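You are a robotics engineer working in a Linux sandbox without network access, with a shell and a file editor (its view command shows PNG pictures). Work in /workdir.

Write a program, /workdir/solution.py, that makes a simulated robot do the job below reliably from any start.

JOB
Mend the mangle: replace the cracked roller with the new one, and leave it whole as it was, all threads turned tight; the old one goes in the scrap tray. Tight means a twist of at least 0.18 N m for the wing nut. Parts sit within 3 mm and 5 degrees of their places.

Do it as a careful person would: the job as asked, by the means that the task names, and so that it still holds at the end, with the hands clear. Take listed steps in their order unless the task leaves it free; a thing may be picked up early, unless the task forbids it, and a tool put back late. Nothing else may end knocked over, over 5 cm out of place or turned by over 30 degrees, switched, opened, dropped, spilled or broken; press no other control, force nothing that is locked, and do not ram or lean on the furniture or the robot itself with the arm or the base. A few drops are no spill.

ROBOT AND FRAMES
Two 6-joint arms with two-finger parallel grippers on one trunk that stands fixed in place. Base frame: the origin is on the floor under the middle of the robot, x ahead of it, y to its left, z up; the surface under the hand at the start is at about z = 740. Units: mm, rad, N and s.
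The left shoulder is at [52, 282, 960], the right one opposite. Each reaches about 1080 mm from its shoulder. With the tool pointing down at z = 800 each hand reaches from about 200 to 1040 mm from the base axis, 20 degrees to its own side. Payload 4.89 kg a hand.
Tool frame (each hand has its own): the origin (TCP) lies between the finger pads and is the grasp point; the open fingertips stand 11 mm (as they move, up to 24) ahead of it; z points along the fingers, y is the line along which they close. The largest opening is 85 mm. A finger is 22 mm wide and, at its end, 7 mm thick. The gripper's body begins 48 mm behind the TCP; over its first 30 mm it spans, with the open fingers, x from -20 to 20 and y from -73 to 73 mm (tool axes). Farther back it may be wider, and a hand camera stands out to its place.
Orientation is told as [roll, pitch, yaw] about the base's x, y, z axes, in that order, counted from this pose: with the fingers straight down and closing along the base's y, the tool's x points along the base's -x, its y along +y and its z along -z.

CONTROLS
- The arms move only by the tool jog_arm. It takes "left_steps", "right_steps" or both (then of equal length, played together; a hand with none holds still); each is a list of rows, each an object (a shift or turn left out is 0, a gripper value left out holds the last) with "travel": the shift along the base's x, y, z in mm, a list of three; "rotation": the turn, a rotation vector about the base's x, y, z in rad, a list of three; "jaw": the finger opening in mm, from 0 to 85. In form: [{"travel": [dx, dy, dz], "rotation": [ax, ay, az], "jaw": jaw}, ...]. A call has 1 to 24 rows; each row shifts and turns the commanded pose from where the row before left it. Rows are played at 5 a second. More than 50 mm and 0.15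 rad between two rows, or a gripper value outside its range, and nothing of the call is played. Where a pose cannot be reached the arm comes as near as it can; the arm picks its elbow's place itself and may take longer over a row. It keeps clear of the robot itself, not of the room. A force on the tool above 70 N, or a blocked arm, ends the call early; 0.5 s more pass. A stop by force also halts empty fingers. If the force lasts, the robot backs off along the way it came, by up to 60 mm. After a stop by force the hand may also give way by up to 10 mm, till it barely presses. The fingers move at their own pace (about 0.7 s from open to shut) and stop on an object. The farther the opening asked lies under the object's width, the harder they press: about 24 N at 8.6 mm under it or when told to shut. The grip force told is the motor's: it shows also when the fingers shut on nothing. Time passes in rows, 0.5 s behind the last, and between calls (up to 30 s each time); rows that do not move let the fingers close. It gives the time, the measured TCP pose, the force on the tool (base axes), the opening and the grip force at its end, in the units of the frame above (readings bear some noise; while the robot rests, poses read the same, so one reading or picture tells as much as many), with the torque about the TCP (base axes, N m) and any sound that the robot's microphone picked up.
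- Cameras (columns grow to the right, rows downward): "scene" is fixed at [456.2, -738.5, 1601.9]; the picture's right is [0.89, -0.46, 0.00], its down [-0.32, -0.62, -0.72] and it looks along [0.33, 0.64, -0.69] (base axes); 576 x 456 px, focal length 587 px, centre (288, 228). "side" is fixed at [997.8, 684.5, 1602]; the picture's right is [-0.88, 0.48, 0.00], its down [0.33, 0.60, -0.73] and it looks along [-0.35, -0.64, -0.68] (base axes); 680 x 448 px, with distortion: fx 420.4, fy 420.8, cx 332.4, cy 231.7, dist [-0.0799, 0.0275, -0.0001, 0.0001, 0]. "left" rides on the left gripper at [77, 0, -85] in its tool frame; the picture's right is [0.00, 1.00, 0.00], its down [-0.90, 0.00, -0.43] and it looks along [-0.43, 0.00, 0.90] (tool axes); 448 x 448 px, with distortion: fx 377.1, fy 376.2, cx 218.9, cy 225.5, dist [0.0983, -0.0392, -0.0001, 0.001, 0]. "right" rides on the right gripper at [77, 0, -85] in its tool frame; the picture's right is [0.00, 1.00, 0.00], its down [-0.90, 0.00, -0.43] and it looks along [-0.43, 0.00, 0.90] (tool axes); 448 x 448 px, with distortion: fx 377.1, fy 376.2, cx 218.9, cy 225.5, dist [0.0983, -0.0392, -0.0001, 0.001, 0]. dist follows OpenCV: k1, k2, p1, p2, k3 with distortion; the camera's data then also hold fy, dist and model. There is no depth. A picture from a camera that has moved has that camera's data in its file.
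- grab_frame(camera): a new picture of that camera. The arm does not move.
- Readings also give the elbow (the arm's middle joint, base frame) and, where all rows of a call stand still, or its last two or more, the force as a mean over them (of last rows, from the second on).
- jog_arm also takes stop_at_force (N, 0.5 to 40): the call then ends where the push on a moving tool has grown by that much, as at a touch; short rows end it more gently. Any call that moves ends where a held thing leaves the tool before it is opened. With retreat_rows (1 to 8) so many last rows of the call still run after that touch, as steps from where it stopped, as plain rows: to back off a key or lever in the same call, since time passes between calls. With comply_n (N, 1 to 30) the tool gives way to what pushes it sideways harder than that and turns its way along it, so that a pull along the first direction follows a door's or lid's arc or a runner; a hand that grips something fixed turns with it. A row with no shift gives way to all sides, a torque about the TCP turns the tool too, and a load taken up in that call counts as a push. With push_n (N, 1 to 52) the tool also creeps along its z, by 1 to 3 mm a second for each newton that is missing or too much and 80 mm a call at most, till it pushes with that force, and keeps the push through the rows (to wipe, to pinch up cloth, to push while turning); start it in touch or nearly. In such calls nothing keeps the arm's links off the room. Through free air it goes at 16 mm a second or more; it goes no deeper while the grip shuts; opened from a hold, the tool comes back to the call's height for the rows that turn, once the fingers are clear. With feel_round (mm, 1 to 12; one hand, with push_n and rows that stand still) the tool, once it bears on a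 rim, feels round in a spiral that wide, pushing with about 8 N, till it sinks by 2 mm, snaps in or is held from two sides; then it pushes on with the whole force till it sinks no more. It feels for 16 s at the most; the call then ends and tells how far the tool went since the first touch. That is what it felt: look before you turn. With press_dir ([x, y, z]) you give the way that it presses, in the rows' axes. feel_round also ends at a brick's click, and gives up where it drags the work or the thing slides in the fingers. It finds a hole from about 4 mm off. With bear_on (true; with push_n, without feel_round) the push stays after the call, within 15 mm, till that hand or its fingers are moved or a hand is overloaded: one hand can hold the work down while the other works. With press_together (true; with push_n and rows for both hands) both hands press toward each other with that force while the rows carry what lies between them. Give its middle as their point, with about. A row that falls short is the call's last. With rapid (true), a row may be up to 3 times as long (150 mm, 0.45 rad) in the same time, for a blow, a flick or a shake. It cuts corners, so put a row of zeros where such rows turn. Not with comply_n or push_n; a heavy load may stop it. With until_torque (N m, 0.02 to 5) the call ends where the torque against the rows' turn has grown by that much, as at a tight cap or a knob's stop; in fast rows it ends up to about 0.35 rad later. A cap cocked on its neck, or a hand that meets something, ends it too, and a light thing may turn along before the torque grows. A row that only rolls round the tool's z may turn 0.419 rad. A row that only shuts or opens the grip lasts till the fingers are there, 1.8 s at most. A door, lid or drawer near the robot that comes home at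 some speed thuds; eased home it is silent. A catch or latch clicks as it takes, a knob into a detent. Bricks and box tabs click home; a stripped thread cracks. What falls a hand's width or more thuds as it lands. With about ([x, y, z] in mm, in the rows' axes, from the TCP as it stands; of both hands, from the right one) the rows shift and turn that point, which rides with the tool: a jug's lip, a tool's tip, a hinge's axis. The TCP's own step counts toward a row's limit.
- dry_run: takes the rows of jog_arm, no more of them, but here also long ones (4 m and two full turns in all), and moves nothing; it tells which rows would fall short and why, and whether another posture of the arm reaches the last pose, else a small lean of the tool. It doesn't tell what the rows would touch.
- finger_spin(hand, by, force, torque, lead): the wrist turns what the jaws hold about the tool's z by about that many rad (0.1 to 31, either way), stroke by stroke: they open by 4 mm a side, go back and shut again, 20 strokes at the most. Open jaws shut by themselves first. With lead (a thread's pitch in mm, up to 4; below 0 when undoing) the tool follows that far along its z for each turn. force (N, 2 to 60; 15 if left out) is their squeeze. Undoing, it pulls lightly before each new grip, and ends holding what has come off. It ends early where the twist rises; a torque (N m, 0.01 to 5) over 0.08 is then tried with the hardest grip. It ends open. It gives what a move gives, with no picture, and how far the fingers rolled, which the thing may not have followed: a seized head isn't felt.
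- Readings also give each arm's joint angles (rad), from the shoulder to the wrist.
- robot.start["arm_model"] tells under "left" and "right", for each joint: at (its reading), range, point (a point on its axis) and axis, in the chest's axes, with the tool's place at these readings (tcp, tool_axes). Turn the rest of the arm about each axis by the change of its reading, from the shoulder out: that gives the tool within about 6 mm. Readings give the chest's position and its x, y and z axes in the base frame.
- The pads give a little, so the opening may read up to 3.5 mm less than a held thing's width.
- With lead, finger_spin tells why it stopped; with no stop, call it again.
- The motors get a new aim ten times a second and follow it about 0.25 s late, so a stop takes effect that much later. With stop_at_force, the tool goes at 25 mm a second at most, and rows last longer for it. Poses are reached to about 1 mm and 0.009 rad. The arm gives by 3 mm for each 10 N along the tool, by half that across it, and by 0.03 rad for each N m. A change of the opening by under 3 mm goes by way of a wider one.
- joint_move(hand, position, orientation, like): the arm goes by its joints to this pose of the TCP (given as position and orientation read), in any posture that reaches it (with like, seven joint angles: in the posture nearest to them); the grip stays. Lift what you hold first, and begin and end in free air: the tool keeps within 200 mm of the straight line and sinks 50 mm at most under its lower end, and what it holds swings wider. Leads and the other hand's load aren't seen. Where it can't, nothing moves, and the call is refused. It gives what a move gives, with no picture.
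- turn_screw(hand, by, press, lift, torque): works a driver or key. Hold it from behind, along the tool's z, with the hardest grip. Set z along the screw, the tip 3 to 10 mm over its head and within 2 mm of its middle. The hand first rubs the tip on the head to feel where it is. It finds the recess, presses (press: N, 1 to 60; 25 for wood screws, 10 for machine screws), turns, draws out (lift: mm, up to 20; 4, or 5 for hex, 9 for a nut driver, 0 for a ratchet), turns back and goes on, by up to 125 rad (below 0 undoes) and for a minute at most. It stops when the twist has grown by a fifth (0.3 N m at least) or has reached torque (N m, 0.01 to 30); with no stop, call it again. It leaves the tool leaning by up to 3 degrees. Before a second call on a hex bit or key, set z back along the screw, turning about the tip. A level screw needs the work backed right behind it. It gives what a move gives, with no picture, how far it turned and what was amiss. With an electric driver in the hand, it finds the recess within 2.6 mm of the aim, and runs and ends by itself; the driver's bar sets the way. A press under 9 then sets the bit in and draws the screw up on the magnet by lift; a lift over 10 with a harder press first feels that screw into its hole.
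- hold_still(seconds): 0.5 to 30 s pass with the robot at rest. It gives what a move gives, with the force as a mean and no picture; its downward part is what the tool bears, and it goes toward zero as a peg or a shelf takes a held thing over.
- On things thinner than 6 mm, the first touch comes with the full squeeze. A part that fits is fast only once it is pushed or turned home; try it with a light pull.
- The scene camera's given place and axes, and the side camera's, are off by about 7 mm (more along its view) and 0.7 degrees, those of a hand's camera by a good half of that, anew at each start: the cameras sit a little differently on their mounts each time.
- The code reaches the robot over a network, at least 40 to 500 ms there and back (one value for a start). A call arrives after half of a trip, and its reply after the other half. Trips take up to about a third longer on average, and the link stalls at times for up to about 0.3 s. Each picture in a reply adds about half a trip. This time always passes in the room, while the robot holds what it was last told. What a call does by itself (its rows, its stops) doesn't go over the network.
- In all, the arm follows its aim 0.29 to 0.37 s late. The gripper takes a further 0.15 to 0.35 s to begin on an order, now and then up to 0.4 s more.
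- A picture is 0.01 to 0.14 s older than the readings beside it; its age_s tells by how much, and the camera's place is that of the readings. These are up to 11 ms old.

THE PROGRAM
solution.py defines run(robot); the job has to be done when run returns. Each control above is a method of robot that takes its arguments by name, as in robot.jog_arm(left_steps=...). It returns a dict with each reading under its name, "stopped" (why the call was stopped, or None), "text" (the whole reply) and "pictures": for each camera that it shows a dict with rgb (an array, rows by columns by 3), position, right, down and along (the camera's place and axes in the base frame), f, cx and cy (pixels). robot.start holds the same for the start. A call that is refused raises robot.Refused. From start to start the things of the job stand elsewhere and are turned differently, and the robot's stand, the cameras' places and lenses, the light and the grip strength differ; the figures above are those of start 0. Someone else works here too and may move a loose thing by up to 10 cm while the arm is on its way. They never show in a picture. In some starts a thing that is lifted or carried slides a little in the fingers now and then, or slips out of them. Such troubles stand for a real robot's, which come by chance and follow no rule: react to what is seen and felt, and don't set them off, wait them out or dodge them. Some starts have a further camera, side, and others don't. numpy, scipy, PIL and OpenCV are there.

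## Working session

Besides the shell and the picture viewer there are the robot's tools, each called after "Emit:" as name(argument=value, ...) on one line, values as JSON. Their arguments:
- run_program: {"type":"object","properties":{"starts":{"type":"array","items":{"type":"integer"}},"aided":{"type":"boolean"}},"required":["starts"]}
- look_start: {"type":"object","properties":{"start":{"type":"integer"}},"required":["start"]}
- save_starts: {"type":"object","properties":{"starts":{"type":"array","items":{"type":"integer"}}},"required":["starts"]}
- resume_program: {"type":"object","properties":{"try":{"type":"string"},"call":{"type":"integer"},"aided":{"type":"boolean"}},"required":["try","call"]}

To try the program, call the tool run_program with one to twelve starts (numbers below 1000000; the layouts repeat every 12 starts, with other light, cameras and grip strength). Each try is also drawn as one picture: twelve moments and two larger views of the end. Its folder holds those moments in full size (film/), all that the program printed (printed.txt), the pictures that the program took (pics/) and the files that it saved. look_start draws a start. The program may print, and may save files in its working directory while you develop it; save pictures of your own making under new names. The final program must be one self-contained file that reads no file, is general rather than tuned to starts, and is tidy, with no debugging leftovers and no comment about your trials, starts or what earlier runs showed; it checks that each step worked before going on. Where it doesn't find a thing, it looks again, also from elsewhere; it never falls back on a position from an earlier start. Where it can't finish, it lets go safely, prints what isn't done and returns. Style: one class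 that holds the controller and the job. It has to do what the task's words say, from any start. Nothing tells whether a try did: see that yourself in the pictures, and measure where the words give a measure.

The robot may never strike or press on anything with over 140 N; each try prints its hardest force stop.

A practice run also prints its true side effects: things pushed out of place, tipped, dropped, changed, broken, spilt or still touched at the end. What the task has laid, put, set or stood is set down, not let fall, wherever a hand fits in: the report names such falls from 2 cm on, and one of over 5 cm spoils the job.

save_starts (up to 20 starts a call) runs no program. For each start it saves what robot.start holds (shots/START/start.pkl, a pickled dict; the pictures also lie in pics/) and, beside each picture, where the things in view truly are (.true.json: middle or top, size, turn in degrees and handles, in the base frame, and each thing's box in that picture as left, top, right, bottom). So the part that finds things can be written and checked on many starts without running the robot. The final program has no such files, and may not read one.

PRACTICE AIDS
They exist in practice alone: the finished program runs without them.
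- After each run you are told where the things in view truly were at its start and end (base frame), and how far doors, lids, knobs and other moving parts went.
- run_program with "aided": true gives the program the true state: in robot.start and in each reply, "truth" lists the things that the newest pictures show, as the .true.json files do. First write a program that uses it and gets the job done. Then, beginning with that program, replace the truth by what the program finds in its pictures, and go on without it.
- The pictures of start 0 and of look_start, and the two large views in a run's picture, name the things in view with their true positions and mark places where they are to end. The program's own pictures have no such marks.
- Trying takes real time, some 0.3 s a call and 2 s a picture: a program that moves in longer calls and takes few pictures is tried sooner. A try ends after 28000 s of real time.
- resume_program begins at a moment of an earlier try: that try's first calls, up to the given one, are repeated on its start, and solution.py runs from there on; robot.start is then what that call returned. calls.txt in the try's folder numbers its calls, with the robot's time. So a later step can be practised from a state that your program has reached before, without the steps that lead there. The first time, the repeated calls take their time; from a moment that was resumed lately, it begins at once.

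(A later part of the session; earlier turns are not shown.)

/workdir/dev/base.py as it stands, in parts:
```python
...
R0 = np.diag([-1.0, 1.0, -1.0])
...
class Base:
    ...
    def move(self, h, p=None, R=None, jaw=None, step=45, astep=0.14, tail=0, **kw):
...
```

Emit:
run_program(starts=[0], aided=true)

```text
start 0: the program ran to its end; ended at 294 s after 130 calls; force stops 0; side effects: mg nut0 is still touched; picture: runs/004_start0/film.png
truly, at the start (base frame, mm): new roller middle [727.0, 363.0, 765.0], turned 6.0 degrees; bearing block middle [744.0, 112.0, 870.0], turned -90.0 degrees; bearing block middle [744.0, -112.0, 870.0], turned -90.0 degrees; leaf spring middle [744.0, 0.0, 902.0], turned -90.0 degrees; top bar middle [744.0, 0.0, 923.0], turned -90.0 degrees; wing nut middle [726.0, 112.0, 942.0], turned -90.0 degrees; wing nut middle [762.0, -112.0, 942.0], turned -90.0 degrees; cracked roller middle [744.0, 0.0, 843.0], turned -90.0 degrees; scrap top [874.0, -310.0, 744.0], turned -90.0 degrees
truly, at the end (base frame, mm): new roller middle [727.0, 363.0, 765.0], turned 6.0 degrees; bearing block middle [744.0, 112.0, 870.0], turned -90.0 degrees; bearing block middle [744.0, -112.0, 870.0], turned -90.0 degrees; leaf spring middle [744.0, 0.0, 902.0], turned -90.0 degrees; top bar middle [744.0, 0.0, 923.0], turned -90.0 degrees; wing nut middle [726.0, 111.0, 980.0], turned 68.0 degrees; wing nut middle [762.0, -112.0, 942.0], turned -90.0 degrees; cracked roller middle [744.0, 0.0, 843.0], turned -90.0 degrees; scrap top [874.0, -310.0, 744.0], turned -90.0 degrees; mangle crank middle [744.0, -9.0, 798.0], turned to 0.0 degrees (shut 0.0, open 360.0); roller rest middle [829.0, 356.0, 757.0], turned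 -62.0 degrees; leaflet middle [1067.0, -61.0, 873.0], turned -94.0 degrees
truly, parts that move: mangle crank turns from 0 (shut) to 360 (open) degrees: 0 at the start, 0 to 0 on the way, 0 at the end
0, -0.03, -0.02] 15.6 None []
pull 111.1 [725.9, 112.6, 960.6] [-0.003, 0.005, 1.578] [5.1, -0.1, -2.2] [0.0, -0.07, -0.04] 15.6 None []
[([726.0, 112.0, 945.0], 90.0, 0)]
turned 131.9 [725.8, 111.7, 961.6] [-0.004, 0.0, 1.571] [3.3, -1.4, 1.8] [-0.03, -0.01, -0.04] 15.8 None []
pull 133.6 [725.9, 111.7, 961.6] [-0.002, 0.0, 1.571] [-0.5, 0.5, -2.8] [0.03, -0.03, 0.02] 15.8 None []
[([726.0, 112.0, 945.0], -90.0, 0)]
turned 154.1 [726.2, 112.8, 962.3] [0.002, 0.01, 1.567] [-0.7, 0.0, 3.4] [0.05, -0.02, -0.03] 16.0 None []
pull 155.8 [726.2, 112.8, 962.3] [0.002, 0.01, 1.566] [-0.6, -0.1, -2.8] [0.0, -0.03, 0.04] 16.0 None []
[([726.0, 112.0, 946.0], 89.0, 0)]
turned 176.6 [726.0, 112.3, 963.3] [-0.003, 0.004, 1.573] [2.0, -1.7, 1.9] [-0.04, -0.01, -0.03] 15.5 None []
pull 178.3 [726.0, 112.3, 963.3] [-0.003, 0.004, 1.573] [2.7, -2.1, -2.4] [-0.05, -0.06, -0.04] 15.5 None []
[([726.0, 112.0, 946.0], -92.0, 0)]
turned 199.0 [725.9, 111.5, 963.5] [-0.003, 0.005, 1.571] [1.7, -5.2, -1.7] [-0.06, -0.04, -0.02] 15.8 None []
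pull 200.8 [725.9, 111.5, 963.5] [-0.003, 0.005, 1.571] [1.5, -4.3, -3.7] [-0.08, -0.04, -0.03] 15.8 None []
[([726.0, 112.0, 947.0], 88.0, 0)]
turned 221.5 [725.9, 111.5, 964.4] [0.002, 0.002, 1.569] [-0.3, 0.2, -0.8] [0.0, 0.04, 0.0] 16.1 None []
pull 223.2 [725.9, 111.5, 964.5] [0.004, 0.003, 1.569] [-0.9, 0.0, -3.9] [0.04, 0.02, 0.0] 16.1 None []
[([726.0, 112.0, 947.0], -92.0, 0)]
turned 243.4 [726.1, 111.5, 965.7] [0.002, 0.003, 1.567] [-1.1, -2.2, 2.4] [-0.02, -0.02, -0.02] 15.1 None []
pull 245.1 [726.0, 111.4, 965.7] [0.002, 0.002, 1.564] [-0.1, -0.6, -3.0] [0.0, -0.01, 0.05] 15.1 None []
[([726.0, 112.0, 948.0], 87.0, 0)]
turned 266.5 [725.9, 111.8, 967.3] [0.002, 0.002, 1.568] [-0.2, 0.1, -2.5] [-0.04, 0.04, 0.01] 13.9 None []
pull 268.3 [726.0, 111.7, 967.4] [0.002, 0.002, 1.568] [-0.6, -0.4, -8.5] [0.03, 0.01, 0.03] 13.9 None []
[([726.0, 112.0, 948.0], -111.0, 0)]
turned 289.0 [726.1, 112.5, 967.8] [0.002, 0.0, 1.565] [-0.2, 0.4, 0.1] [-0.02, -0.04, -0.03] 14.4 None []
pull 290.7 [726.0, 112.4, 969.8] [0.002, 0.0, 1.565] [0.3, -0.2, -0.3] [-0.01, 0.02, 0.02] 14.4 None []
[([726.0, 112.0, 953.0], 68.0, 0)]
up 293.2 [726.6, 111.4, 996.9] [0.002, 0.0, 1.565] [0.0, 0.2, -0.5] [0.01, 0.02, -0.01] 14.4 None []
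     {'name': 'wing nut', 'centre': [726.0, 111.0, 980.0], 'yaw': 68.0, 'tilt': 0, 'foot_top_z': [969.0, 991.0]}
     {'name': 'wing nut', 'centre': [762.0, -112.0, 942.0], 'yaw': -90.0, 'tilt': 0, 'foot_top_z': [931.0, 953.0]}
```

```bash
cd /workdir; head -24 runs/004_start0/printed.txt
```

```text
   8.6 [726.1, 112.0, 957.6] [0.002, 0.002, -1.546] [0.2, -1.2, -0.3] [0.01, 0.0, -0.05] 16.2 None []
   10.3 [726.1, 112.0, 957.6] [0.002, 0.002, -1.515] [0.7, 0.8, 3.0] [-0.01, -0.02, -0.03] 16.2 None []
   12.0 [726.1, 112.0, 957.6] [0.001, 0.002, -1.485] [-0.3, 0.6, 2.8] [-0.02, 0.01, -0.03] 16.2 None []
   13.7 [726.1, 112.0, 957.6] [0.002, 0.002, -1.456] [0.1, -0.4, 0.7] [-0.01, 0.0, -0.06] 16.2 None []
turned 20.5 [726.0, 111.6, 958.1] [0.0, 0.0, 1.578] [-0.9, -0.2, 3.4] [-0.02, 0.03, -0.04] 16.2 None []
pull 22.3 [726.0, 111.6, 958.1] [0.002, 0.0, 1.574] [-0.2, 0.1, -2.8] [0.0, -0.03, 0.02] 16.2 None []
[([726.0, 112.0, 943.0], 90.0, 0)]
turned 41.7 [726.1, 111.4, 958.4] [0.002, -0.002, 1.573] [-1.2, -2.5, 2.0] [-0.02, 0.07, -0.03] 16.2 None []
pull 43.5 [726.1, 111.4, 958.4] [0.002, 0.0, 1.574] [-0.6, -2.5, -2.1] [-0.09, -0.03, -0.02] 16.2 None []
[([726.0, 112.0, 943.0], -90.0, 0)]
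turned 64.2 [726.1, 111.5, 959.0] [0.003, 0.0, 1.569] [-0.2, -0.4, -0.1] [0.02, -0.01, 0.0] 16.0 None []
pull 65.9 [726.1, 111.5, 959.0] [0.003, 0.0, 1.569] [-0.6, 0.2, -2.3] [-0.02, -0.02, -0.02] 16.0 None []
[([726.0, 112.0, 944.0], 90.0, 0)]
turned 86.6 [726.0, 112.7, 959.9] [-0.005, 0.003, 1.576] [4.9, 0.0, 0.4] [0.0, -0.09, -0.01] 16.1 None []
pull 88.3 [726.0, 112.7, 959.9] [-0.005, 0.002, 1.576] [4.7, 0.0, -4.0] [0.0, -0.13, -0.02] 16.1 None []
[([726.0, 112.0, 944.0], -90.0, 0)]
turned 109.4 [725.9, 112.6, 960.6] [-0.003, 0.005, 1.578] [3.9, 1.8, 0.0] [0.0, -0.03, -0.02] 15.6 None []
pull 111.1 [725.9, 112.6, 960.6] [-0.003, 0.005, 1.578] [5.1, -0.1, -2.2] [0.0, -0.07, -0.04] 15.6 None []
[([726.0, 112.0, 945.0], 90.0, 0)]
turned 131.9 [725.8, 111.7, 961.6] [-0.004, 0.0, 1.571] [3.3, -1.4, 1.8] [-0.03, -0.01, -0.04] 15.8 None []
pull 133.6 [725.9, 111.7, 961.6] [-0.002, 0.0, 1.571] [-0.5, 0.5, -2.8] [0.03, -0.03, 0.02] 15.8 None []
[([726.0, 112.0, 945.0], -90.0, 0)]
turned 154.1 [726.2, 112.8, 962.3] [0.002, 0.01, 1.567] [-0.7, 0.0, 3.4] [0.05, -0.02, -0.03] 16.0 None []
pull 155.8 [726.2, 112.8, 962.3] [0.002, 0.01, 1.566] [-0.6, -0.1, -2.8] [0.0, -0.03, 0.04] 16.0 None []
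```

```bash
cd /workdir
cat > dev/e4.py <<'EOF'

def run(robot):
    import time
    b = Base(robot)
    h='left'
    t0=time.time()
    def short(tag):
        s=b.s; print(tag, round(time.time()-t0,1), s['clock'], s[h+'_position'], s[h+'_orientation'], s[h+'_wrist_force'], s[h+'_moment'], s[h+'_opening'], s['stopped'], [l for l in b.s['text'].split('\n') if not l.startswith(('left','right','chest','clock'))])
    short('start')
    for ax in (2,0):
        for i in range(6):
            d=[0,0,0]; d[ax]=0.3 if i<3 else -0.3
            b.s=robot.jog_arm(left_steps=[dict(travel=d)]); short(f'step {d}')
    for i in range(4):
        b.s=robot.jog_arm(left_steps=[dict(rotation=[0,0,0.004 if i<2 else -0.004])]); short('rot')
    b.move(h,[500,300,800],R0,jaw=0); short('there')
    b.s=robot.jog_arm(left_steps=[{}]); short('still')
    b.move(h,[500,300,800],R0); short('again')
    b.move(h,[500,300,800],R0); short('again')
    for jaw in (0,16,28,42,54,85):
        b.move(h,[500,300,770],R0,jaw=jaw,tail=2)
        b.s=robot.jog_arm(left_steps=[dict(travel=[0,0,-2])]*14, stop_at_force=4); short(f'touch {jaw}')
        b.s=robot.jog_arm(left_steps=[{}]*3); short('still')
        if jaw==0:
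            b.s=robot.jog_arm(left_steps=[dict(travel=[0,0,-2])]+[{}]*3); short('push2')
            b.s=robot.jog_arm(left_steps=[{}]*3); short('still')
            b.s=robot.jog_arm(left_steps=[dict(travel=[0,0,-1])]+[{}]*3); short('push1')
    b.move(h,[500,300,800],R0,jaw=50)
    b.s=robot.jog_arm(left_steps=[dict(rotation=[0,0,-np.pi/8])]*4); short('roll')
    b.s=robot.jog_arm(left_steps=[dict(rotation=[0,0,np.pi/8])]*8); short('roll')
    b.s=robot.jog_arm(left_steps=[dict(rotation=[0,0,-np.pi/7])]*7, rapid=True); short('roll rapid')
    try:
        b.s=robot.jog_arm(left_steps=[dict(rotation=[0,0,np.pi/8],travel=[0,0,0.06])]*8); short('roll+travel')
    except robot.Refused as e: print(e)
    r=robot.dry_run(left_steps=[dict(travel=[200,0,0]),dict(travel=[400,0,0])]); print({k:v for k,v in r.items() if k!='truth'})
    r=robot.dry_run(left_steps=[dict(travel=[200,0,0])]); print({k:v for k,v in r.items() if k!='truth'})
    r=robot.dry_run(left_steps=[dict(travel=[0,-550,380])]); print({k:v for k,v in r.items() if k!='truth'})
    b.s=robot.jog_arm(left_steps=[{}]); short('still')
    robot.grab_frame(camera='left'); b.s=robot.jog_arm(left_steps=[{}]); short('pic')
    print(time.time())
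EOF
cat dev/base.py dev/e4.py > solution.py
```

```text
(no output)
```

Emit:
run_program(starts=[0,1,2], aided=true)

```text
start 0: the program ran to its end; ended at 74 s after 52 calls; force stops 0; side effects: none; picture: runs/005_start0/film.png
truly, at the start (base frame, mm): new roller middle [727.0, 363.0, 765.0], turned 6.0 degrees; bearing block middle [744.0, 112.0, 870.0], turned -90.0 degrees; bearing block middle [744.0, -112.0, 870.0], turned -90.0 degrees; leaf spring middle [744.0, 0.0, 902.0], turned -90.0 degrees; top bar middle [744.0, 0.0, 923.0], turned -90.0 degrees; wing nut middle [726.0, 112.0, 942.0], turned -90.0 degrees; wing nut middle [762.0, -112.0, 942.0], turned -90.0 degrees; cracked roller middle [744.0, 0.0, 843.0], turned -90.0 degrees; scrap top [874.0, -310.0, 744.0], turned -90.0 degrees
truly, at the end (base frame, mm): new roller middle [727.0, 363.0, 765.0], turned 6.0 degrees; bearing block middle [744.0, 112.0, 870.0], turned -90.0 degrees; bearing block middle [744.0, -112.0, 870.0], turned -90.0 degrees; leaf spring middle [744.0, 0.0, 902.0], turned -90.0 degrees; top bar middle [744.0, 0.0, 923.0], turned -90.0 degrees; wing nut middle [726.0, 112.0, 942.0], turned -90.0 degrees; wing nut middle [762.0, -112.0, 942.0], turned -90.0 degrees; cracked roller middle [744.0, 0.0, 843.0], turned -90.0 degrees; scrap top [874.0, -310.0, 744.0], turned -90.0 degrees; roller rest middle [829.0, 356.0, 757.0], turned -62.0 degrees; mangle crank middle [744.0, -9.0, 798.0], turned to 0.0 degrees (shut 0.0, open 360.0)
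truly, parts that move: mangle crank turns from 0 (shut) to 360 (open) degrees: 0 at the start, 0 to 0 on the way, 0 at the end
the tool got ["stopped in row 7 (left hand): the force on the tool changed by as much as was asked; the commanded pose now lies on the row's line, as far along as the tool got"]
still 51.2 54.0 [500.2, 300.7, 760.4] [0.0, 0.0, 0.0] [-0.5, 0.5, 0.9] [0.02, -0.02, -0.03] 54.2 None []
touch 85 54.0 58.7 [499.6, 299.6, 750.9] [0.0, 0.0, 0.0] [0.0, 0.1, 1.1] [0.06, 0.0, 0.0] 85.2 stopped in row 12 (left hand): the force on the tool changed by as much as was asked; the commanded pose now lies on the row's line, as far along as the tool got ["stopped in row 12 (left hand): the force on the tool changed by as much as was asked; the commanded pose now lies on the row's line, as far along as the tool got"]
still 55.3 60.2 [499.6, 299.6, 750.9] [0.0, 0.0, 0.0] [-0.3, 1.0, -0.5] [-0.03, -0.01, 0.02] 85.2 None []
roll 57.3 63.2 [499.6, 300.2, 800.1] [-0.002, 0.0, -1.573] [-0.8, 0.4, -0.5] [0.0, 0.01, 0.01] 50.0 None []
roll 59.8 65.7 [499.6, 300.2, 800.2] [0.002, -0.002, 1.573] [0.6, 0.4, 0.2] [-0.02, 0.01, 0.0] 50.0 None []
roll rapid 61.6 68.0 [500.0, 300.1, 800.3] [-0.002, -0.003, -1.571] [-0.2, -0.4, 0.0] [-0.01, 0.01, 0.01] 50.0 None []
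roll+travel 63.1 70.5 [500.0, 300.0, 800.4] [0.003, -0.005, 1.572] [-1.2, -0.3, 0.6] [0.0, 0.01, 0.0] 50.0 None []
{'stopped': None, 'text': 'left hand would fall short: row 2 (row 2: joint 3 at its end (1 is at the shoulder); short by 125.0 mm and 0.0 rad; no clear posture reaches the last pose from here)', 'left hand would fall short': 'row 2 (row 2: joint 3 at its end (1 is at the shoulder); short by 125.0 mm and 0.0 rad; no clear posture reaches the last pose from here)', 'pictures': {}}
{'stopped': None, 'text': 'every row is in reach', 'every row is in reach': '', 'pictures': {}}
{'stopped': None, 'text': 'left hand would fall short: row 1 (row 1: the arm would meet the other arm; short by 75.0 mm and 0.0 rad; no clear posture reaches the last pose from here; it does with the tool turned by [-0.367, -0.367, 0.0] rad about the base axes)', 'left hand would fall short': 'row 1 (row 1: the arm would meet the other arm; short by 75.0 mm and 0.0 rad; no clear posture reaches the last pose from here; it does with the tool turned by [-0.367, -0.367, 0.0] rad about the base axes)', 'pictures': {}}
still 64.9 72.4 [500.1, 300.0, 800.4] [0.002, -0.005, 1.571] [0.5, -0.1, -0.6] [-0.02, 0.01, 0.02] 50.0 None []
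pic 66.5 73.9 [500.0, 300.0, 800.4] [0.002, -0.005, 1.571] [0.6, -0.2, -0.5] [-0.01, 0.0, 0.01] 50.0 None []
1797945045.7009583

start 1: the program ran to its end; ended at 86 s after 52 calls; force stops 0; side effects: none; picture: runs/005_start1/film.png
truly, at the start (base frame, mm): new roller middle [749.0, 163.0, 761.0], turned -20.0 degrees; bearing block middle [794.0, 62.0, 870.0], turned -90.0 degrees; bearing block middle [794.0, -162.0, 870.0], turned -90.0 degrees; leaf spring middle [794.0, -50.0, 902.0], turned -90.0 degrees; top bar middle [794.0, -50.0, 923.0], turned -90.0 degrees; wing nut middle [776.0, 62.0, 942.0], turned -90.0 degrees; wing nut middle [812.0, -162.0, 942.0], turned -90.0 degrees; cracked roller middle [794.0, -50.0, 843.0], turned -90.0 degrees; scrap top [924.0, -360.0, 744.0], turned -90.0 degrees
truly, at the end (base frame, mm): new roller middle [749.0, 163.0, 761.0], turned -20.0 degrees; bearing block middle [794.0, 62.0, 870.0], turned -90.0 degrees; bearing block middle [794.0, -162.0, 870.0], turned -90.0 degrees; leaf spring middle [794.0, -50.0, 902.0], turned -90.0 degrees; top bar middle [794.0, -50.0, 923.0], turned -90.0 degrees; wing nut middle [776.0, 62.0, 942.0], turned -90.0 degrees; wing nut middle [812.0, -162.0, 942.0], turned -90.0 degrees; cracked roller middle [794.0, -50.0, 843.0], turned -90.0 degrees; scrap top [924.0, -360.0, 744.0], turned -90.0 degrees; roller rest middle [924.0, 260.0, 757.0], turned -90.0 degrees
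 in row 7 (left hand): the force on the tool changed by as much as was asked; the commanded pose now lies on the row's line, as far along as the tool got"]
still 58.2 62.0 [500.1, 300.2, 760.3] [-0.001, 0.005, 0.0] [0.2, 1.2, 0.6] [0.05, 0.01, 0.03] 54.0 None []
touch 85 61.4 67.2 [500.0, 300.4, 751.0] [0.0, -0.001, -0.002] [-0.5, 0.7, 2.2] [-0.02, 0.01, -0.01] 85.2 stopped in row 13 (left hand): the force on the tool changed by as much as was asked; the commanded pose now lies on the row's line, as far along as the tool got ["stopped in row 13 (left hand): the force on the tool changed by as much as was asked; the commanded pose now lies on the row's line, as far along as the tool got"]
still 63.1 69.0 [500.0, 300.4, 751.1] [0.002, -0.001, 0.0] [0.2, 0.4, 0.2] [-0.05, 0.0, -0.03] 85.2 None []
roll 65.8 73.2 [500.5, 299.7, 799.3] [-0.005, 0.0, -1.571] [-0.1, 0.1, -0.2] [-0.02, 0.01, -0.01] 49.9 None []
roll 67.7 76.0 [499.9, 299.2, 799.3] [-0.002, -0.001, 1.572] [0.1, -1.0, -0.4] [0.02, 0.0, 0.0] 49.9 None []
roll rapid 69.3 78.6 [499.9, 299.2, 799.3] [-0.005, -0.004, -1.574] [1.0, -0.2, 0.7] [0.02, 0.0, -0.05] 49.9 None []
roll+travel 71.9 81.3 [499.9, 299.1, 800.1] [-0.002, -0.005, 1.571] [0.5, 0.2, 0.0] [0.01, -0.02, 0.02] 49.9 None []
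{'stopped': None, 'text': 'left hand would fall short: row 2 (row 2: joint 3 at its end (1 is at the shoulder); short by 124.0 mm and 0.0 rad; no clear posture reaches the last pose from here)', 'left hand would fall short': 'row 2 (row 2: joint 3 at its end (1 is at the shoulder); short by 124.0 mm and 0.0 rad; no clear posture reaches the last pose from here)', 'pictures': {}}
{'stopped': None, 'text': 'every row is in reach', 'every row is in reach': '', 'pictures': {}}
{'stopped': None, 'text': 'left hand would fall short: row 1 (row 1: the arm would meet the other arm; short by 24.0 mm and 0.0 rad; no clear posture reaches the last pose from here; it does with the tool turned by [-0.367, -0.367, 0.0] rad about the base axes)', 'left hand would fall short': 'row 1 (row 1: the arm would meet the other arm; short by 24.0 mm and 0.0 rad; no clear posture reaches the last pose from here; it does with the tool turned by [-0.367, -0.367, 0.0] rad about the base axes)', 'pictures': {}}
still 74.0 84.0 [499.9, 299.1, 800.1] [-0.002, -0.004, 1.569] [-0.7, 0.0, 0.1] [-0.02, -0.01, 0.0] 49.9 None []
pic 76.1 86.1 [499.9, 299.1, 800.1] [-0.002, -0.004, 1.569] [-0.4, -0.5, -0.4] [0.02, -0.03, 0.03] 49.9 None []
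1797945050.6015806

start 2: the program ran to its end; ended at 67 s after 52 calls; force stops 0; side effects: none; picture: runs/005_start2/film.png
truly, at the start (base frame, mm): new roller middle [718.0, 373.0, 761.0], turned 105.0 degrees; bearing block middle [794.0, 162.0, 870.0], turned -90.0 degrees; bearing block middle [794.0, -62.0, 870.0], turned -90.0 degrees; leaf spring middle [794.0, 50.0, 902.0], turned -90.0 degrees; top bar middle [794.0, 50.0, 923.0], turned -90.0 degrees; wing nut middle [776.0, 162.0, 942.0], turned -90.0 degrees; wing nut middle [812.0, -62.0, 942.0], turned -90.0 degrees; cracked roller middle [794.0, 50.0, 843.0], turned -90.0 degrees; scrap top [924.0, -260.0, 744.0], turned -90.0 degrees
truly, at the end (base frame, mm): new roller middle [718.0, 373.0, 761.0], turned 105.0 degrees; bearing block middle [794.0, 162.0, 870.0], turned -90.0 degrees; bearing block middle [794.0, -62.0, 870.0], turned -90.0 degrees; leaf spring middle [794.0, 50.0, 902.0], turned -90.0 degrees; top bar middle [794.0, 50.0, 923.0], turned -90.0 degrees; wing nut middle [776.0, 162.0, 942.0], turned -90.0 degrees; wing nut middle [812.0, -62.0, 942.0], turned -90.0 degrees; cracked roller middle [794.0, 50.0, 843.0], turned -90.0 degrees; scrap top [924.0, -260.0, 744.0], turned -90.0 degrees; mangle crank middle [794.0, 41.0, 798.0], turned to 0.0 degrees (shut 0.0, open 360.0); roller rest middle [924.0, 360.0, 757.0], turned -90.0 degrees
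truly, parts that move: mangle crank turns from 0 (shut) to 360 (open) degrees: 0 at the start, 0 to 0 on the way, 0 at the end
opped in row 7 (left hand): the force on the tool changed by as much as was asked; the commanded pose now lies on the row's line, as far along as the tool got ["stopped in row 7 (left hand): the force on the tool changed by as much as was asked; the commanded pose now lies on the row's line, as far along as the tool got"]
still 49.4 48.8 [499.7, 299.1, 760.1] [0.002, -0.002, 0.0] [-0.2, 0.4, 1.1] [0.02, -0.05, -0.03] 54.1 None []
touch 85 52.5 53.2 [500.3, 300.7, 751.0] [-0.002, 0.004, 0.0] [0.3, 0.2, 1.2] [0.06, 0.02, -0.01] 85.1 stopped in row 12 (left hand): the force on the tool changed by as much as was asked; the commanded pose now lies on the row's line, as far along as the tool got ["stopped in row 12 (left hand): the force on the tool changed by as much as was asked; the commanded pose now lies on the row's line, as far along as the tool got"]
still 53.4 54.6 [500.3, 300.7, 751.0] [-0.003, 0.004, 0.0] [-0.6, -0.4, 0.9] [0.03, -0.02, 0.03] 84.8 None []
roll 55.6 57.3 [499.9, 299.7, 799.7] [-0.005, -0.002, -1.571] [-0.1, -0.3, 0.2] [-0.03, 0.03, -0.02] 49.9 None []
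roll 57.0 59.7 [499.9, 299.7, 799.6] [0.003, -0.001, 1.569] [-0.3, -0.6, 0.1] [0.02, 0.01, 0.0] 49.9 None []
roll rapid 58.6 61.9 [499.6, 300.2, 799.8] [0.0, -0.004, -1.569] [-0.9, -0.8, 0.1] [0.03, -0.01, 0.01] 49.9 None []
roll+travel 61.1 64.3 [499.7, 300.1, 800.7] [-0.002, 0.0, 1.574] [-0.7, 0.4, 0.3] [-0.02, 0.0, 0.0] 49.9 None []
{'stopped': None, 'text': 'left hand would fall short: row 2 (row 2: joint 3 at its end (1 is at the shoulder); short by 124.0 mm and 0.0 rad; no clear posture reaches the last pose from here)', 'left hand would fall short': 'row 2 (row 2: joint 3 at its end (1 is at the shoulder); short by 124.0 mm and 0.0 rad; no clear posture reaches the last pose from here)', 'pictures': {}}
{'stopped': None, 'text': 'every row is in reach', 'every row is in reach': '', 'pictures': {}}
{'stopped': None, 'text': 'left hand would fall short: row 1 (row 1: the arm would meet the other arm; short by 213.0 mm and 0.0 rad; no clear posture reaches the last pose from here)', 'left hand would fall short': 'row 1 (row 1: the arm would meet the other arm; short by 213.0 mm and 0.0 rad; no clear posture reaches the last pose from here)', 'pictures': {}}
still 62.5 65.6 [499.7, 300.1, 800.6] [0.0, 0.0, 1.573] [0.8, 0.5, -0.2] [0.03, 0.01, 0.01] 49.9 None []
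pic 64.4 66.7 [499.7, 300.1, 800.6] [0.0, 0.0, 1.573] [-0.2, -0.1, -0.8] [-0.01, 0.05, -0.03] 49.9 None []
1797945038.8499088
```

```bash
cd /workdir; head -44 runs/005_start0/printed.txt | cut -c1-260
```

```text
start 0.0 0.0 [608.2, 254.6, 1146.2] [0.0, 0.0, 0.0] [0.1, -0.1, -0.1] [-0.01, -0.02, 0.0] 85.1 None []
step [0, 0, 0.3] 1.6 1.7 [608.2, 254.8, 1146.2] [0.0, 0.0, 0.0] [0.4, -0.5, -0.1] [-0.03, -0.03, 0.0] 85.1 None []
step [0, 0, 0.3] 2.7 2.8 [608.3, 254.9, 1147.3] [0.0, 0.0, 0.0] [0.4, 0.0, -1.9] [-0.01, -0.01, 0.01] 85.1 None []
step [0, 0, 0.3] 3.7 3.9 [608.3, 254.9, 1147.2] [0.0, 0.0, 0.0] [-0.6, -0.1, 0.5] [0.01, -0.02, 0.01] 85.1 None []
step [0, 0, -0.3] 4.7 5.0 [608.3, 254.9, 1147.2] [0.0, 0.0, 0.0] [0.1, 0.5, -0.4] [0.01, -0.02, -0.03] 85.1 None []
step [0, 0, -0.3] 5.9 6.2 [608.4, 254.8, 1146.4] [0.0, 0.0, 0.0] [1.4, -0.3, -0.2] [-0.02, 0.01, -0.01] 85.1 None []
step [0, 0, -0.3] 6.8 7.3 [608.4, 254.8, 1146.5] [0.0, 0.0, 0.0] [-0.3, -0.1, 0.0] [0.0, 0.01, -0.01] 85.1 None []
step [0.3, 0, 0] 7.8 8.4 [608.4, 254.8, 1146.5] [0.0, 0.0, 0.0] [-0.8, 0.0, 0.0] [0.02, 0.0, -0.01] 85.1 None []
step [0.3, 0, 0] 8.7 9.5 [608.4, 254.8, 1146.5] [0.0, 0.0, 0.0] [-0.4, 0.1, -0.4] [0.01, 0.0, -0.02] 85.1 None []
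step [0.3, 0, 0] 9.5 10.6 [609.4, 254.3, 1146.3] [0.0, 0.0, 0.0] [0.5, 0.0, 0.7] [0.0, -0.01, -0.02] 85.1 None []
step [-0.3, 0, 0] 10.7 11.7 [609.3, 254.3, 1146.3] [0.0, 0.0, 0.0] [-0.4, 0.1, 0.9] [-0.02, 0.0, 0.0] 85.1 None []
step [-0.3, 0, 0] 11.6 12.8 [608.3, 254.9, 1146.4] [0.0, 0.0, 0.0] [-0.6, 0.5, -0.2] [-0.03, -0.01, 0.05] 85.1 None []
step [-0.3, 0, 0] 12.5 14.0 [608.3, 254.9, 1146.4] [0.0, 0.0, 0.0] [0.8, -1.3, -0.2] [0.01, 0.0, -0.03] 85.1 None []
rot 13.4 15.1 [608.3, 254.9, 1146.4] [0.0, 0.0, 0.0] [-1.0, -0.2, 0.6] [0.0, 0.01, -0.01] 85.1 None []
rot 14.4 16.2 [608.3, 254.9, 1146.4] [0.0, 0.0, 0.009] [1.0, -1.0, -0.1] [0.01, -0.03, 0.02] 85.1 None []
rot 15.7 17.3 [608.3, 254.9, 1146.4] [0.0, 0.0, 0.009] [-0.2, 0.5, 0.3] [0.02, 0.0, 0.01] 85.1 None []
rot 16.7 18.4 [608.3, 254.9, 1146.4] [0.0, 0.0, 0.0] [-0.2, -0.4, -1.2] [0.03, 0.02, -0.02] 85.1 None []
there 19.3 21.1 [501.1, 300.0, 798.4] [-0.002, 0.0, 0.0] [0.4, 0.4, -0.5] [-0.01, 0.0, 0.03] 0.0 None []
still 20.5 22.3 [500.6, 300.0, 798.4] [0.0, 0.0, 0.0] [0.3, 0.0, -0.1] [0.0, -0.01, 0.01] 0.0 None []
again 21.9 23.4 [500.3, 299.2, 800.3] [0.0, 0.0, 0.0] [-0.8, 0.3, -0.4] [-0.01, -0.01, -0.05] 0.0 None []
again 23.1 24.5 [499.8, 300.6, 800.7] [-0.002, 0.0, 0.0] [0.6, 0.0, -0.5] [-0.01, 0.03, 0.0] 0.0 None []
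touch 0 26.5 27.8 [499.5, 299.9, 764.1] [0.0, 0.0, 0.0] [0.0, -0.9, 1.0] [0.01, -0.02, -0.01] 0.0 stopped in row 5 (left hand): the force on the tool changed by as much as was asked; the commanded pose now lies on the row's line, as far along as the tool got [
still 28.5 29.4 [499.5, 299.9, 764.1] [0.0, 0.0, 0.0] [-0.7, -0.4, -0.7] [0.03, -0.03, 0.0] 0.0 None []
push2 30.1 31.1 [499.5, 299.9, 764.1] [0.0, 0.0, 0.0] [-1.9, -0.3, 5.2] [0.01, 0.04, -0.03] 0.0 None []
still 31.7 32.6 [499.5, 299.9, 764.1] [0.0, 0.0, 0.0] [-0.7, -0.5, 5.2] [0.05, 0.06, 0.0] 0.0 None []
push1 33.4 34.3 [499.5, 299.9, 764.0] [0.0, 0.0, 0.0] [-2.0, -0.6, 8.1] [0.0, 0.03, 0.02] 0.0 None []
touch 16 36.6 37.4 [499.6, 299.9, 764.1] [0.0, 0.0, 0.0] [0.4, -0.6, 1.6] [-0.02, -0.03, 0.0] 16.1 stopped in row 4 (left hand): the force on the tool changed by as much as was asked; the commanded pose now lies on the row's line, as far along as the tool got 
still 38.4 38.9 [499.5, 299.9, 764.1] [0.0, 0.0, 0.0] [-1.4, -0.3, 0.2] [0.03, -0.01, 0.04] 16.1 None []
touch 28 42.1 42.2 [500.5, 300.4, 763.6] [0.0, 0.0, 0.0] [0.3, -0.9, 0.3] [0.02, -0.01, 0.01] 27.9 stopped in row 5 (left hand): the force on the tool changed by as much as was asked; the commanded pose now lies on the row's line, as far along as the tool got 
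still 43.1 43.7 [500.6, 300.4, 763.6] [0.0, 0.0, 0.0] [-0.7, 0.2, -0.8] [0.01, 0.02, 0.01] 27.9 None []
touch 42 45.3 47.3 [500.1, 299.5, 762.1] [0.0, 0.0, 0.0] [0.3, -0.4, -0.8] [0.01, -0.03, -0.02] 41.7 stopped in row 7 (left hand): the force on the tool changed by as much as was asked; the commanded pose now lies on the row's line, as far along as the tool go
still 46.5 48.8 [500.0, 299.5, 762.1] [0.0, 0.0, 0.0] [0.2, 0.9, -0.2] [-0.02, 0.0, -0.02] 41.7 None []
touch 54 49.8 52.5 [500.2, 300.7, 760.4] [0.0, 0.0, 0.0] [0.1, 1.0, -0.3] [0.05, -0.04, -0.03] 54.2 stopped in row 7 (left hand): the force on the tool changed by as much as was asked; the commanded pose now lies on the row's line, as far along as the tool got
still 51.2 54.0 [500.2, 300.7, 760.4] [0.0, 0.0, 0.0] [-0.5, 0.5, 0.9] [0.02, -0.02, -0.03] 54.2 None []
touch 85 54.0 58.7 [499.6, 299.6, 750.9] [0.0, 0.0, 0.0] [0.0, 0.1, 1.1] [0.06, 0.0, 0.0] 85.2 stopped in row 12 (left hand): the force on the tool changed by as much as was asked; the commanded pose now lies on the row's line, as far along as the tool got ["s
still 55.3 60.2 [499.6, 299.6, 750.9] [0.0, 0.0, 0.0] [-0.3, 1.0, -0.5] [-0.03, -0.01, 0.02] 85.2 None []
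roll 57.3 63.2 [499.6, 300.2, 800.1] [-0.002, 0.0, -1.573] [-0.8, 0.4, -0.5] [0.0, 0.01, 0.01] 50.0 None []
roll 59.8 65.7 [499.6, 300.2, 800.2] [0.002, -0.002, 1.573] [0.6, 0.4, 0.2] [-0.02, 0.01, 0.0] 50.0 None []
roll rapid 61.6 68.0 [500.0, 300.1, 800.3] [-0.002, -0.003, -1.571] [-0.2, -0.4, 0.0] [-0.01, 0.01, 0.01] 50.0 None []
roll+travel 63.1 70.5 [500.0, 300.0, 800.4] [0.003, -0.005, 1.572] [-1.2, -0.3, 0.6] [0.0, 0.01, 0.0] 50.0 None []
{'stopped': None, 'text': 'left hand would fall short: row 2 (row 2: joint 3 at its end (1 is at the shoulder); short by 125.0 mm and 0.0 rad; no clear posture reaches the last pose from here)', 'left hand would fall short': 'row 2 (row 2: joint 3 at its end (
{'stopped': None, 'text': 'every row is in reach', 'every row is in reach': '', 'pictures': {}}
{'stopped': None, 'text': 'left hand would fall short: row 1 (row 1: the arm would meet the other arm; short by 75.0 mm and 0.0 rad; no clear posture reaches the last pose from here; it does with the tool turned by [-0.367, -0.367, 0.0] rad about the base axes
still 64.9 72.4 [500.1, 300.0, 800.4] [0.002, -0.005, 1.571] [0.5, -0.1, -0.6] [-0.02, 0.01, 0.02] 50.0 None []
```

```bash
cd /workdir
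cat > dev/base.py <<'EOF'
import pickle
import numpy as np
import cv2
from scipy.spatial.transform import Rotation as Rot

R0 = np.diag([-1.0, 1.0, -1.0])
def rz(a): return Rot.from_rotvec([0, 0, a]).as_matrix()
def ry(a): return Rot.from_rotvec([0, a, 0]).as_matrix()
def rx(a): return Rot.from_rotvec([a, 0, 0]).as_matrix()
CAM = np.array([77, 0, -85.0]); ALONG = np.array([-0.4297, 0, 0.903])
PI = np.pi
def log(*a):
    with open('log.txt', 'a') as f: print(*a, file=f)

class Base:
    def __init__(self, robot):
        self.r = robot; self.s = robot.start; self.n = 0
        if 'left_position' not in self.s: self.s = robot.jog_arm(left_steps=[{}])
        self.sync()
    def sync(self): self.cmd = {h: [self.pos(h), self.rot(h)] for h in ('left', 'right')}
    def pos(self, h): return np.array(self.s[h + '_position'], float)
    def rot(self, h): return Rot.from_euler('xyz', self.s[h + '_orientation']).as_matrix() @ R0
    def show(self, h, tag=''):
        s = self.s
        log(tag, s['clock'], h, s[h + '_position'], s[h + '_orientation'], 'F', s[h + '_wrist_force'], 'M', s[h + '_moment'], 'op', s[h + '_opening'], 'gf', s[h + '_grip_force'], (s['stopped'] or '')[:70], [l[:80] for l in s['text'].split('\n') if not l.startswith(('left','right','chest','clock','stopped'))])
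    def truth(self, *names):
        for t in self.s.get('truth', []):
            if not names or t['name'] in names: log('    ', t['name'], t.get('centre'), t.get('yaw'), t.get('tilt'))
    def play(self, rows, **kw):
        self.s = self.r.jog_arm(**{h + '_steps': r for h, r in rows.items()}, **kw)
        for h, rr in rows.items():
            if self.s['stopped'] or set(kw) - {'stop_at_force', 'until_torque'}: self.cmd[h] = [self.pos(h), self.rot(h)]; continue
            for r in rr:
                self.cmd[h] = [self.cmd[h][0] + r.get('travel', 0), Rot.from_rotvec(r.get('rotation', [0, 0, 0])).as_matrix() @ self.cmd[h][1]]
        return self.s
    def move(self, h, p=None, R=None, jaw=None, step=45, astep=0.14, tail=0, **kw):
        p0, Rc = self.cmd[h]
        if np.linalg.norm(p0 - self.pos(h)) > 15: p0, Rc = self.cmd[h] = [self.pos(h), self.rot(h)]
        d = np.zeros(3) if p is None else np.array(p, float) - p0
        w = np.zeros(3) if R is None else Rot.from_matrix(R @ Rc.T).as_rotvec()
        n = max(1, int(np.ceil(max(np.linalg.norm(d) / step, np.linalg.norm(w) / astep))))
        rows = [dict(travel=list(d / n), rotation=list(w / n)) for _ in range(n)] + [dict() for _ in range(tail)]
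        if jaw is not None: rows[0]['jaw'] = jaw
        for i in range(0, len(rows), 24):
            self.play({h: rows[i:i + 24]}, **kw)
            if self.s['stopped']: break
        return self.s
    def rel(self, h, d, **kw): return self.move(h, self.cmd[h][0] + d, **kw)
    def look(self, h, target, dist, R, tag=''):
        p = np.array(target, float) - dist * (R @ ALONG) - R @ CAM
        self.move(h, p, R); self.show(h, 'look')
        return self.snap(h, tag)
    def snap(self, cam, tag=''):
        s = self.r.grab_frame(camera=cam)
        pic = s['pictures'][cam]
        pickle.dump(dict(pic=pic, cam=cam, s={k: v for k, v in self.s.items() if k != 'pictures'}, truth=s.get('truth')), open(f'snap{self.n:02d}{tag}.pkl', 'wb')); self.n += 1
        if 'truth' in s: self.s['truth'] = s['truth']
        return s
EOF
cat > dev/e5.py <<'EOF'

def run(robot):
    b = Base(robot)
    L, Rr = 'left', 'right'
    Ry = rz(-PI/2)@R0
    b.move(L, [726,112,1010], Ry, jaw=48)
    b.move(Rr, [762,-112,1010], Ry, jaw=48); b.show(Rr)
    b.move(L, [726,112,956.5], step=20); b.move(Rr, [762,-112,956.5], step=20); b.show(Rr)
    for i in range(18):
        rows = ([dict(jaw=48, travel=[0,0,-2.5]), {}, {}] + [dict(rotation=[0,0,-PI/8])]*8) if i else []
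        rows += [dict(jaw=0)] + [dict(rotation=[0,0,PI/8], travel=[0,0,0.5/8])]*8 + [dict(travel=[0,0,2.5]), {}, {}, {}]
        if i:
            rows[0:3] = [dict(travel=[0,0,-2.5]), dict(jaw=48)]
        b.play({L: rows, Rr: rows}); b.show(L, f'{i}'); b.show(Rr, f'{i}')
        if i>=11 and max(b.s['left_wrist_force'][2], b.s['right_wrist_force'][2]) > -1.5: break
    for h in (L, Rr):
        b.rel(h, [0,0,30], step=5, stop_at_force=10); b.show(h,'up'); b.snap(h,'nutheld'); b.truth('wing nut')
    for h, y in ((L, 200), (Rr, -200)):
        b.move(h, [620, y, 990]); b.move(h, [620, y, 780]); b.rel(h, [0,0,-22], step=2, stop_at_force=4); b.show(h, 'set')
        b.move(h, jaw=48); b.rel(h, [0,0,60]); b.snap(h, 'nut'); b.truth('wing nut')
        b.move(h, [620, y*1.5, 1050])
EOF
cat dev/base.py dev/e5.py > solution.py
```

```text
(no output)
```

Emit:
run_program(starts=[0], aided=true)

```text
start 0: the program ran to its end; ended at 121 s after 34 calls; force stops 0; side effects: none; picture: runs/006_start0/film.png
truly, at the start (base frame, mm): new roller middle [727.0, 363.0, 765.0], turned 6.0 degrees; bearing block middle [744.0, 112.0, 870.0], turned -90.0 degrees; bearing block middle [744.0, -112.0, 870.0], turned -90.0 degrees; leaf spring middle [744.0, 0.0, 902.0], turned -90.0 degrees; top bar middle [744.0, 0.0, 923.0], turned -90.0 degrees; wing nut middle [726.0, 112.0, 942.0], turned -90.0 degrees; wing nut middle [762.0, -112.0, 942.0], turned -90.0 degrees; cracked roller middle [744.0, 0.0, 843.0], turned -90.0 degrees; scrap top [874.0, -310.0, 744.0], turned -90.0 degrees
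truly, at the end (base frame, mm): new roller middle [727.0, 363.0, 765.0], turned 6.0 degrees; bearing block middle [744.0, 112.0, 870.0], turned -90.0 degrees; bearing block middle [744.0, -112.0, 870.0], turned -90.0 degrees; leaf spring middle [744.0, 0.0, 902.0], turned -90.0 degrees; top bar middle [744.0, 0.0, 923.0], turned -90.0 degrees; wing nut middle [620.0, 201.0, 751.0], turned -90.0 degrees; wing nut middle [619.0, -200.0, 751.0], turned -88.0 degrees; cracked roller middle [744.0, 0.0, 843.0], turned -90.0 degrees; scrap top [874.0, -310.0, 744.0], turned -90.0 degrees; roller rest middle [829.0, 356.0, 757.0], turned -62.0 degrees; scrap tray middle [874.0, -310.0, 752.0], turned -90.0 degrees; mangle crank middle [744.0, -9.0, 798.0], turned to 0.0 degrees (shut 0.0, open 360.0)
truly, parts that move: mangle crank turns from 0 (shut) to 360 (open) degrees: 0 at the start, 0 to 0 on the way, 0 at the end
```

```bash
cd /workdir; cut -c1-200 runs/006_start0/log.txt | sed -n '1,8p;25,60p'
```

```text
 6.6 right [761.3, -111.1, 1009.6] [-0.002, 0.0, -1.569] F [0.4, 0.5, -0.1] M [0.02, -0.01, 0.02] op 48.2 gf 0.0  []
 9.6 right [762.0, -112.0, 956.9] [0.0, 0.002, -1.567] F [0.0, 0.4, -0.2] M [-0.03, 0.0, 0.0] op 48.2 gf 0.1  []
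0 13.7 left [726.1, 111.7, 956.9] [0.004, 0.002, 1.567] F [-0.8, 0.0, -5.1] M [-0.02, 0.01, 0.01] op 15.8 gf 23.9  []
0 13.7 right [762.0, -112.4, 957.3] [0.0, 0.003, 1.574] F [2.6, 0.5, -6.2] M [0.03, -0.06, -0.04] op 15.9 gf 23.9  []
1 20.9 left [726.1, 112.0, 957.2] [0.002, 0.002, 1.571] F [-2.2, 0.5, -6.1] M [0.04, 0.01, 0.0] op 16.4 gf 23.6  []
1 20.9 right [762.0, -112.4, 958.0] [0.001, 0.0, 1.574] F [2.7, -1.4, -4.1] M [0.04, -0.01, -0.03] op 15.9 gf 23.8  []
2 27.8 left [725.9, 111.7, 958.1] [-0.002, 0.0, 1.571] F [-0.9, 0.0, -4.4] M [-0.01, -0.03, 0.03] op 16.1 gf 23.4  []
2 27.8 right [762.0, -112.1, 959.0] [-0.002, 0.0, 1.574] F [3.1, 0.2, -6.0] M [0.03, -0.07, -0.04] op 15.9 gf 23.4  []
11 91.7 left [726.0, 111.7, 967.9] [-0.002, 0.0, 1.573] F [0.5, 0.0, -0.1] M [0.0, -0.01, -0.02] op 15.6 gf 23.6  []
11 91.7 right [761.2, -112.2, 969.3] [0.002, 0.0, 1.569] F [1.1, -0.9, 1.1] M [-0.04, -0.04, -0.01] op 15.2 gf 24.4  []
up 93.8 left [725.9, 112.4, 998.3] [-0.002, 0.0, 1.573] F [0.0, 0.0, 0.6] M [0.03, -0.01, 0.01] op 15.6 gf 23.7  []
     wing nut [726.0, 113.0, 982.0] -90.0 0
     wing nut [761.0, -112.0, 951.0] -88.0 0
up 96.3 right [761.8, -112.4, 999.2] [0.002, 0.0, 1.569] F [0.4, 0.6, -0.3] M [0.05, -0.02, 0.0] op 15.2 gf 23.9  []
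     wing nut [726.0, 113.0, 981.0] -90.0 0
     wing nut [762.0, -112.0, 981.0] -88.0 0
set 103.3 left [619.4, 199.7, 767.6] [-0.002, 0.0, 1.573] F [-0.7, -0.1, 0.1] M [-0.02, -0.02, -0.03] op 15.6 gf 24.1 stopped in row 11 (left hand): the force on the tool changed by as muc []
     wing nut [620.0, 201.0, 751.0] -90.0 0
     wing nut [762.0, -112.0, 981.0] -88.0 0
set 115.3 right [619.6, -199.9, 769.0] [0.002, 0.0, 1.569] F [0.9, 0.6, 0.0] M [0.01, -0.01, 0.02] op 15.2 gf 23.9 stopped in row 11 (right hand): the force on the tool changed by as mu []
     wing nut [620.0, 201.0, 751.0] -90.0 0
     wing nut [619.0, -200.0, 751.0] -88.0 0
```

```bash
cd /workdir; cut -c1-140 runs/006_start0/log.txt | sed -n '17,24p'
cat > dev/e6.py <<'EOF'

def run(robot):
    b = Base(robot)
    L, Rr = 'left', 'right'
    Ry = rz(-PI/2)@R0
    b.move(L, [620,300,1050], R0, jaw=85); b.move(Rr, [560,-330,1050], R0, jaw=85)
    def views(tag):
        b.look(L, [744,0,915], 280, R0, tag)
        b.look(L, [744,112,915], 170, ry(-0.3)@R0, tag)
        b.look(L, [744,112,915], 170, rz(-1.2)@ry(-0.2)@R0, tag)
    def take(h, p, R, op, name, to, z, up=60):
        b.move(h, [p[0],p[1],1010], R, jaw=op); b.move(h, [p[0],p[1],p[2]+45]); b.move(h, p, step=5, stop_at_force=6); b.show(h, 'at '+name)
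        b.move(h, jaw=0, tail=3); b.show(h, 'grip'); b.snap(h, 'grip')
        b.rel(h, [0,0,up], step=5, stop_at_force=15, tail=3); b.show(h, 'lift'); b.snap(h, 'held'); b.truth(name)
        b.move(h, [to[0], to[1], b.pos(h)[2]]); b.move(h, [to[0], to[1], z+12]); b.rel(h, [0,0,-18], step=2, stop_at_force=5); b.show(h, 'set')
        b.move(h, jaw=op); b.rel(h, [0,0,80]); b.snap(h, 'put'); b.truth(name)
        b.move(h, [to[0], to[1], 1030])
    views('nonuts')
    take(L, [744,0,935], Ry, 75, 'top bar', [480,0], 760, 40)
    views('nobar')
    take(L, [744,0,924], Ry, 50, 'leaf spring', [570,0], 775, 60)
    views('nospring')
    take(L, [744,112,897], R0, 45, 'bearing block', [540,200], 786, 95)
    b.move(L, [560,330,1050], R0)
    take(Rr, [744,-112,897], R0, 45, 'bearing block', [540,-200], 786, 95)
    take(Rr, [744,0,853], rz(PI/2)@R0, 56, 'cracked roller', [874,-310], 775, 125)
    b.move(Rr, [560,-330,1050], R0, jaw=85); b.move(L, jaw=85)
    views('empty')
EOF
cat dev/base.py dev/e6.py > solution.py
```

```text
7 63.2 left [726.1, 111.7, 962.2] [0.002, -0.002, 1.57] F [-0.8, 1.2, -8.7] M [-0.03, 0.03, -0.02] op 15.6 gf 23.3  []
7 63.2 right [762.0, -112.4, 962.7] [0.002, 0.0, 1.572] F [-1.3, 0.2, -5.9] M [-0.01, -0.01, 0.01] op 15.5 gf 24.0  []
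8 70.3 left [726.0, 111.6, 962.7] [0.0, -0.003, 1.57] F [-1.0, -0.3, -6.0] M [0.0, 0.03, 0.0] op 15.6 gf 24.0  []
8 70.3 right [762.1, -112.4, 963.9] [0.0, -0.002, 1.567] F [-0.1, -0.5, -5.6] M [0.02, 0.04, 0.0] op 15.5 gf 23.8  []
9 77.4 left [726.1, 111.6, 963.5] [0.002, -0.002, 1.57] F [-0.8, -0.8, -8.6] M [-0.02, 0.02, 0.01] op 15.6 gf 23.4  []
9 77.4 right [762.1, -112.4, 964.3] [0.002, 0.0, 1.571] F [-1.5, -0.3, -8.0] M [0.01, 0.02, 0.02] op 15.5 gf 23.4  []
10 84.6 left [726.0, 112.0, 964.9] [0.0, -0.003, 1.569] F [-1.5, 0.0, -5.7] M [0.01, 0.01, 0.01] op 15.6 gf 23.8  []
10 84.6 right [761.7, -112.3, 965.3] [-0.002, -0.002, 1.571] F [2.8, -0.3, -4.5] M [0.01, -0.07, -0.03] op 15.2 gf 23.7  []
```

Emit:
resume_program(try="006_start0", call=34, aided=true)

```text
start 0: the program ran to its end; ended at 302 s after 100 calls; force stops 0; side effects: none; picture: runs/007_start0/film.png
truly, at the start (base frame, mm): new roller middle [727.0, 363.0, 765.0], turned 6.0 degrees; bearing block middle [744.0, 112.0, 870.0], turned -90.0 degrees; bearing block middle [744.0, -112.0, 870.0], turned -90.0 degrees; leaf spring middle [744.0, 0.0, 902.0], turned -90.0 degrees; top bar middle [744.0, 0.0, 923.0], turned -90.0 degrees; wing nut middle [726.0, 112.0, 942.0], turned -90.0 degrees; wing nut middle [762.0, -112.0, 942.0], turned -90.0 degrees; cracked roller middle [744.0, 0.0, 843.0], turned -90.0 degrees; scrap top [874.0, -310.0, 744.0], turned -90.0 degrees
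truly, at the end (base frame, mm): new roller middle [727.0, 363.0, 765.0], turned 6.0 degrees; bearing block middle [540.0, 199.0, 759.0], turned -90.0 degrees; bearing block middle [540.0, -201.0, 759.0], turned -90.0 degrees; leaf spring middle [570.0, 0.0, 753.0], turned -90.0 degrees; top bar middle [480.0, 0.0, 748.0], turned -90.0 degrees; wing nut middle [620.0, 201.0, 751.0], turned -90.0 degrees; wing nut middle [619.0, -200.0, 751.0], turned -88.0 degrees; cracked roller middle [874.0, -311.0, 765.0], turned -90.0 degrees; scrap top [874.0, -310.0, 744.0], turned -90.0 degrees; mangle crank middle [744.0, -9.0, 798.0], turned to 0.0 degrees (shut 0.0, open 360.0); roller rest middle [829.0, 356.0, 757.0], turned -62.0 degrees; leaflet middle [1067.0, -61.0, 873.0], turned -94.0 degrees; scrap tray middle [874.0, -310.0, 752.0], turned -90.0 degrees
truly, parts that move: mangle crank turns from 0 (shut) to 360 (open) degrees: 0 at the start, 0 to 0 on the way, 0 at the end
```

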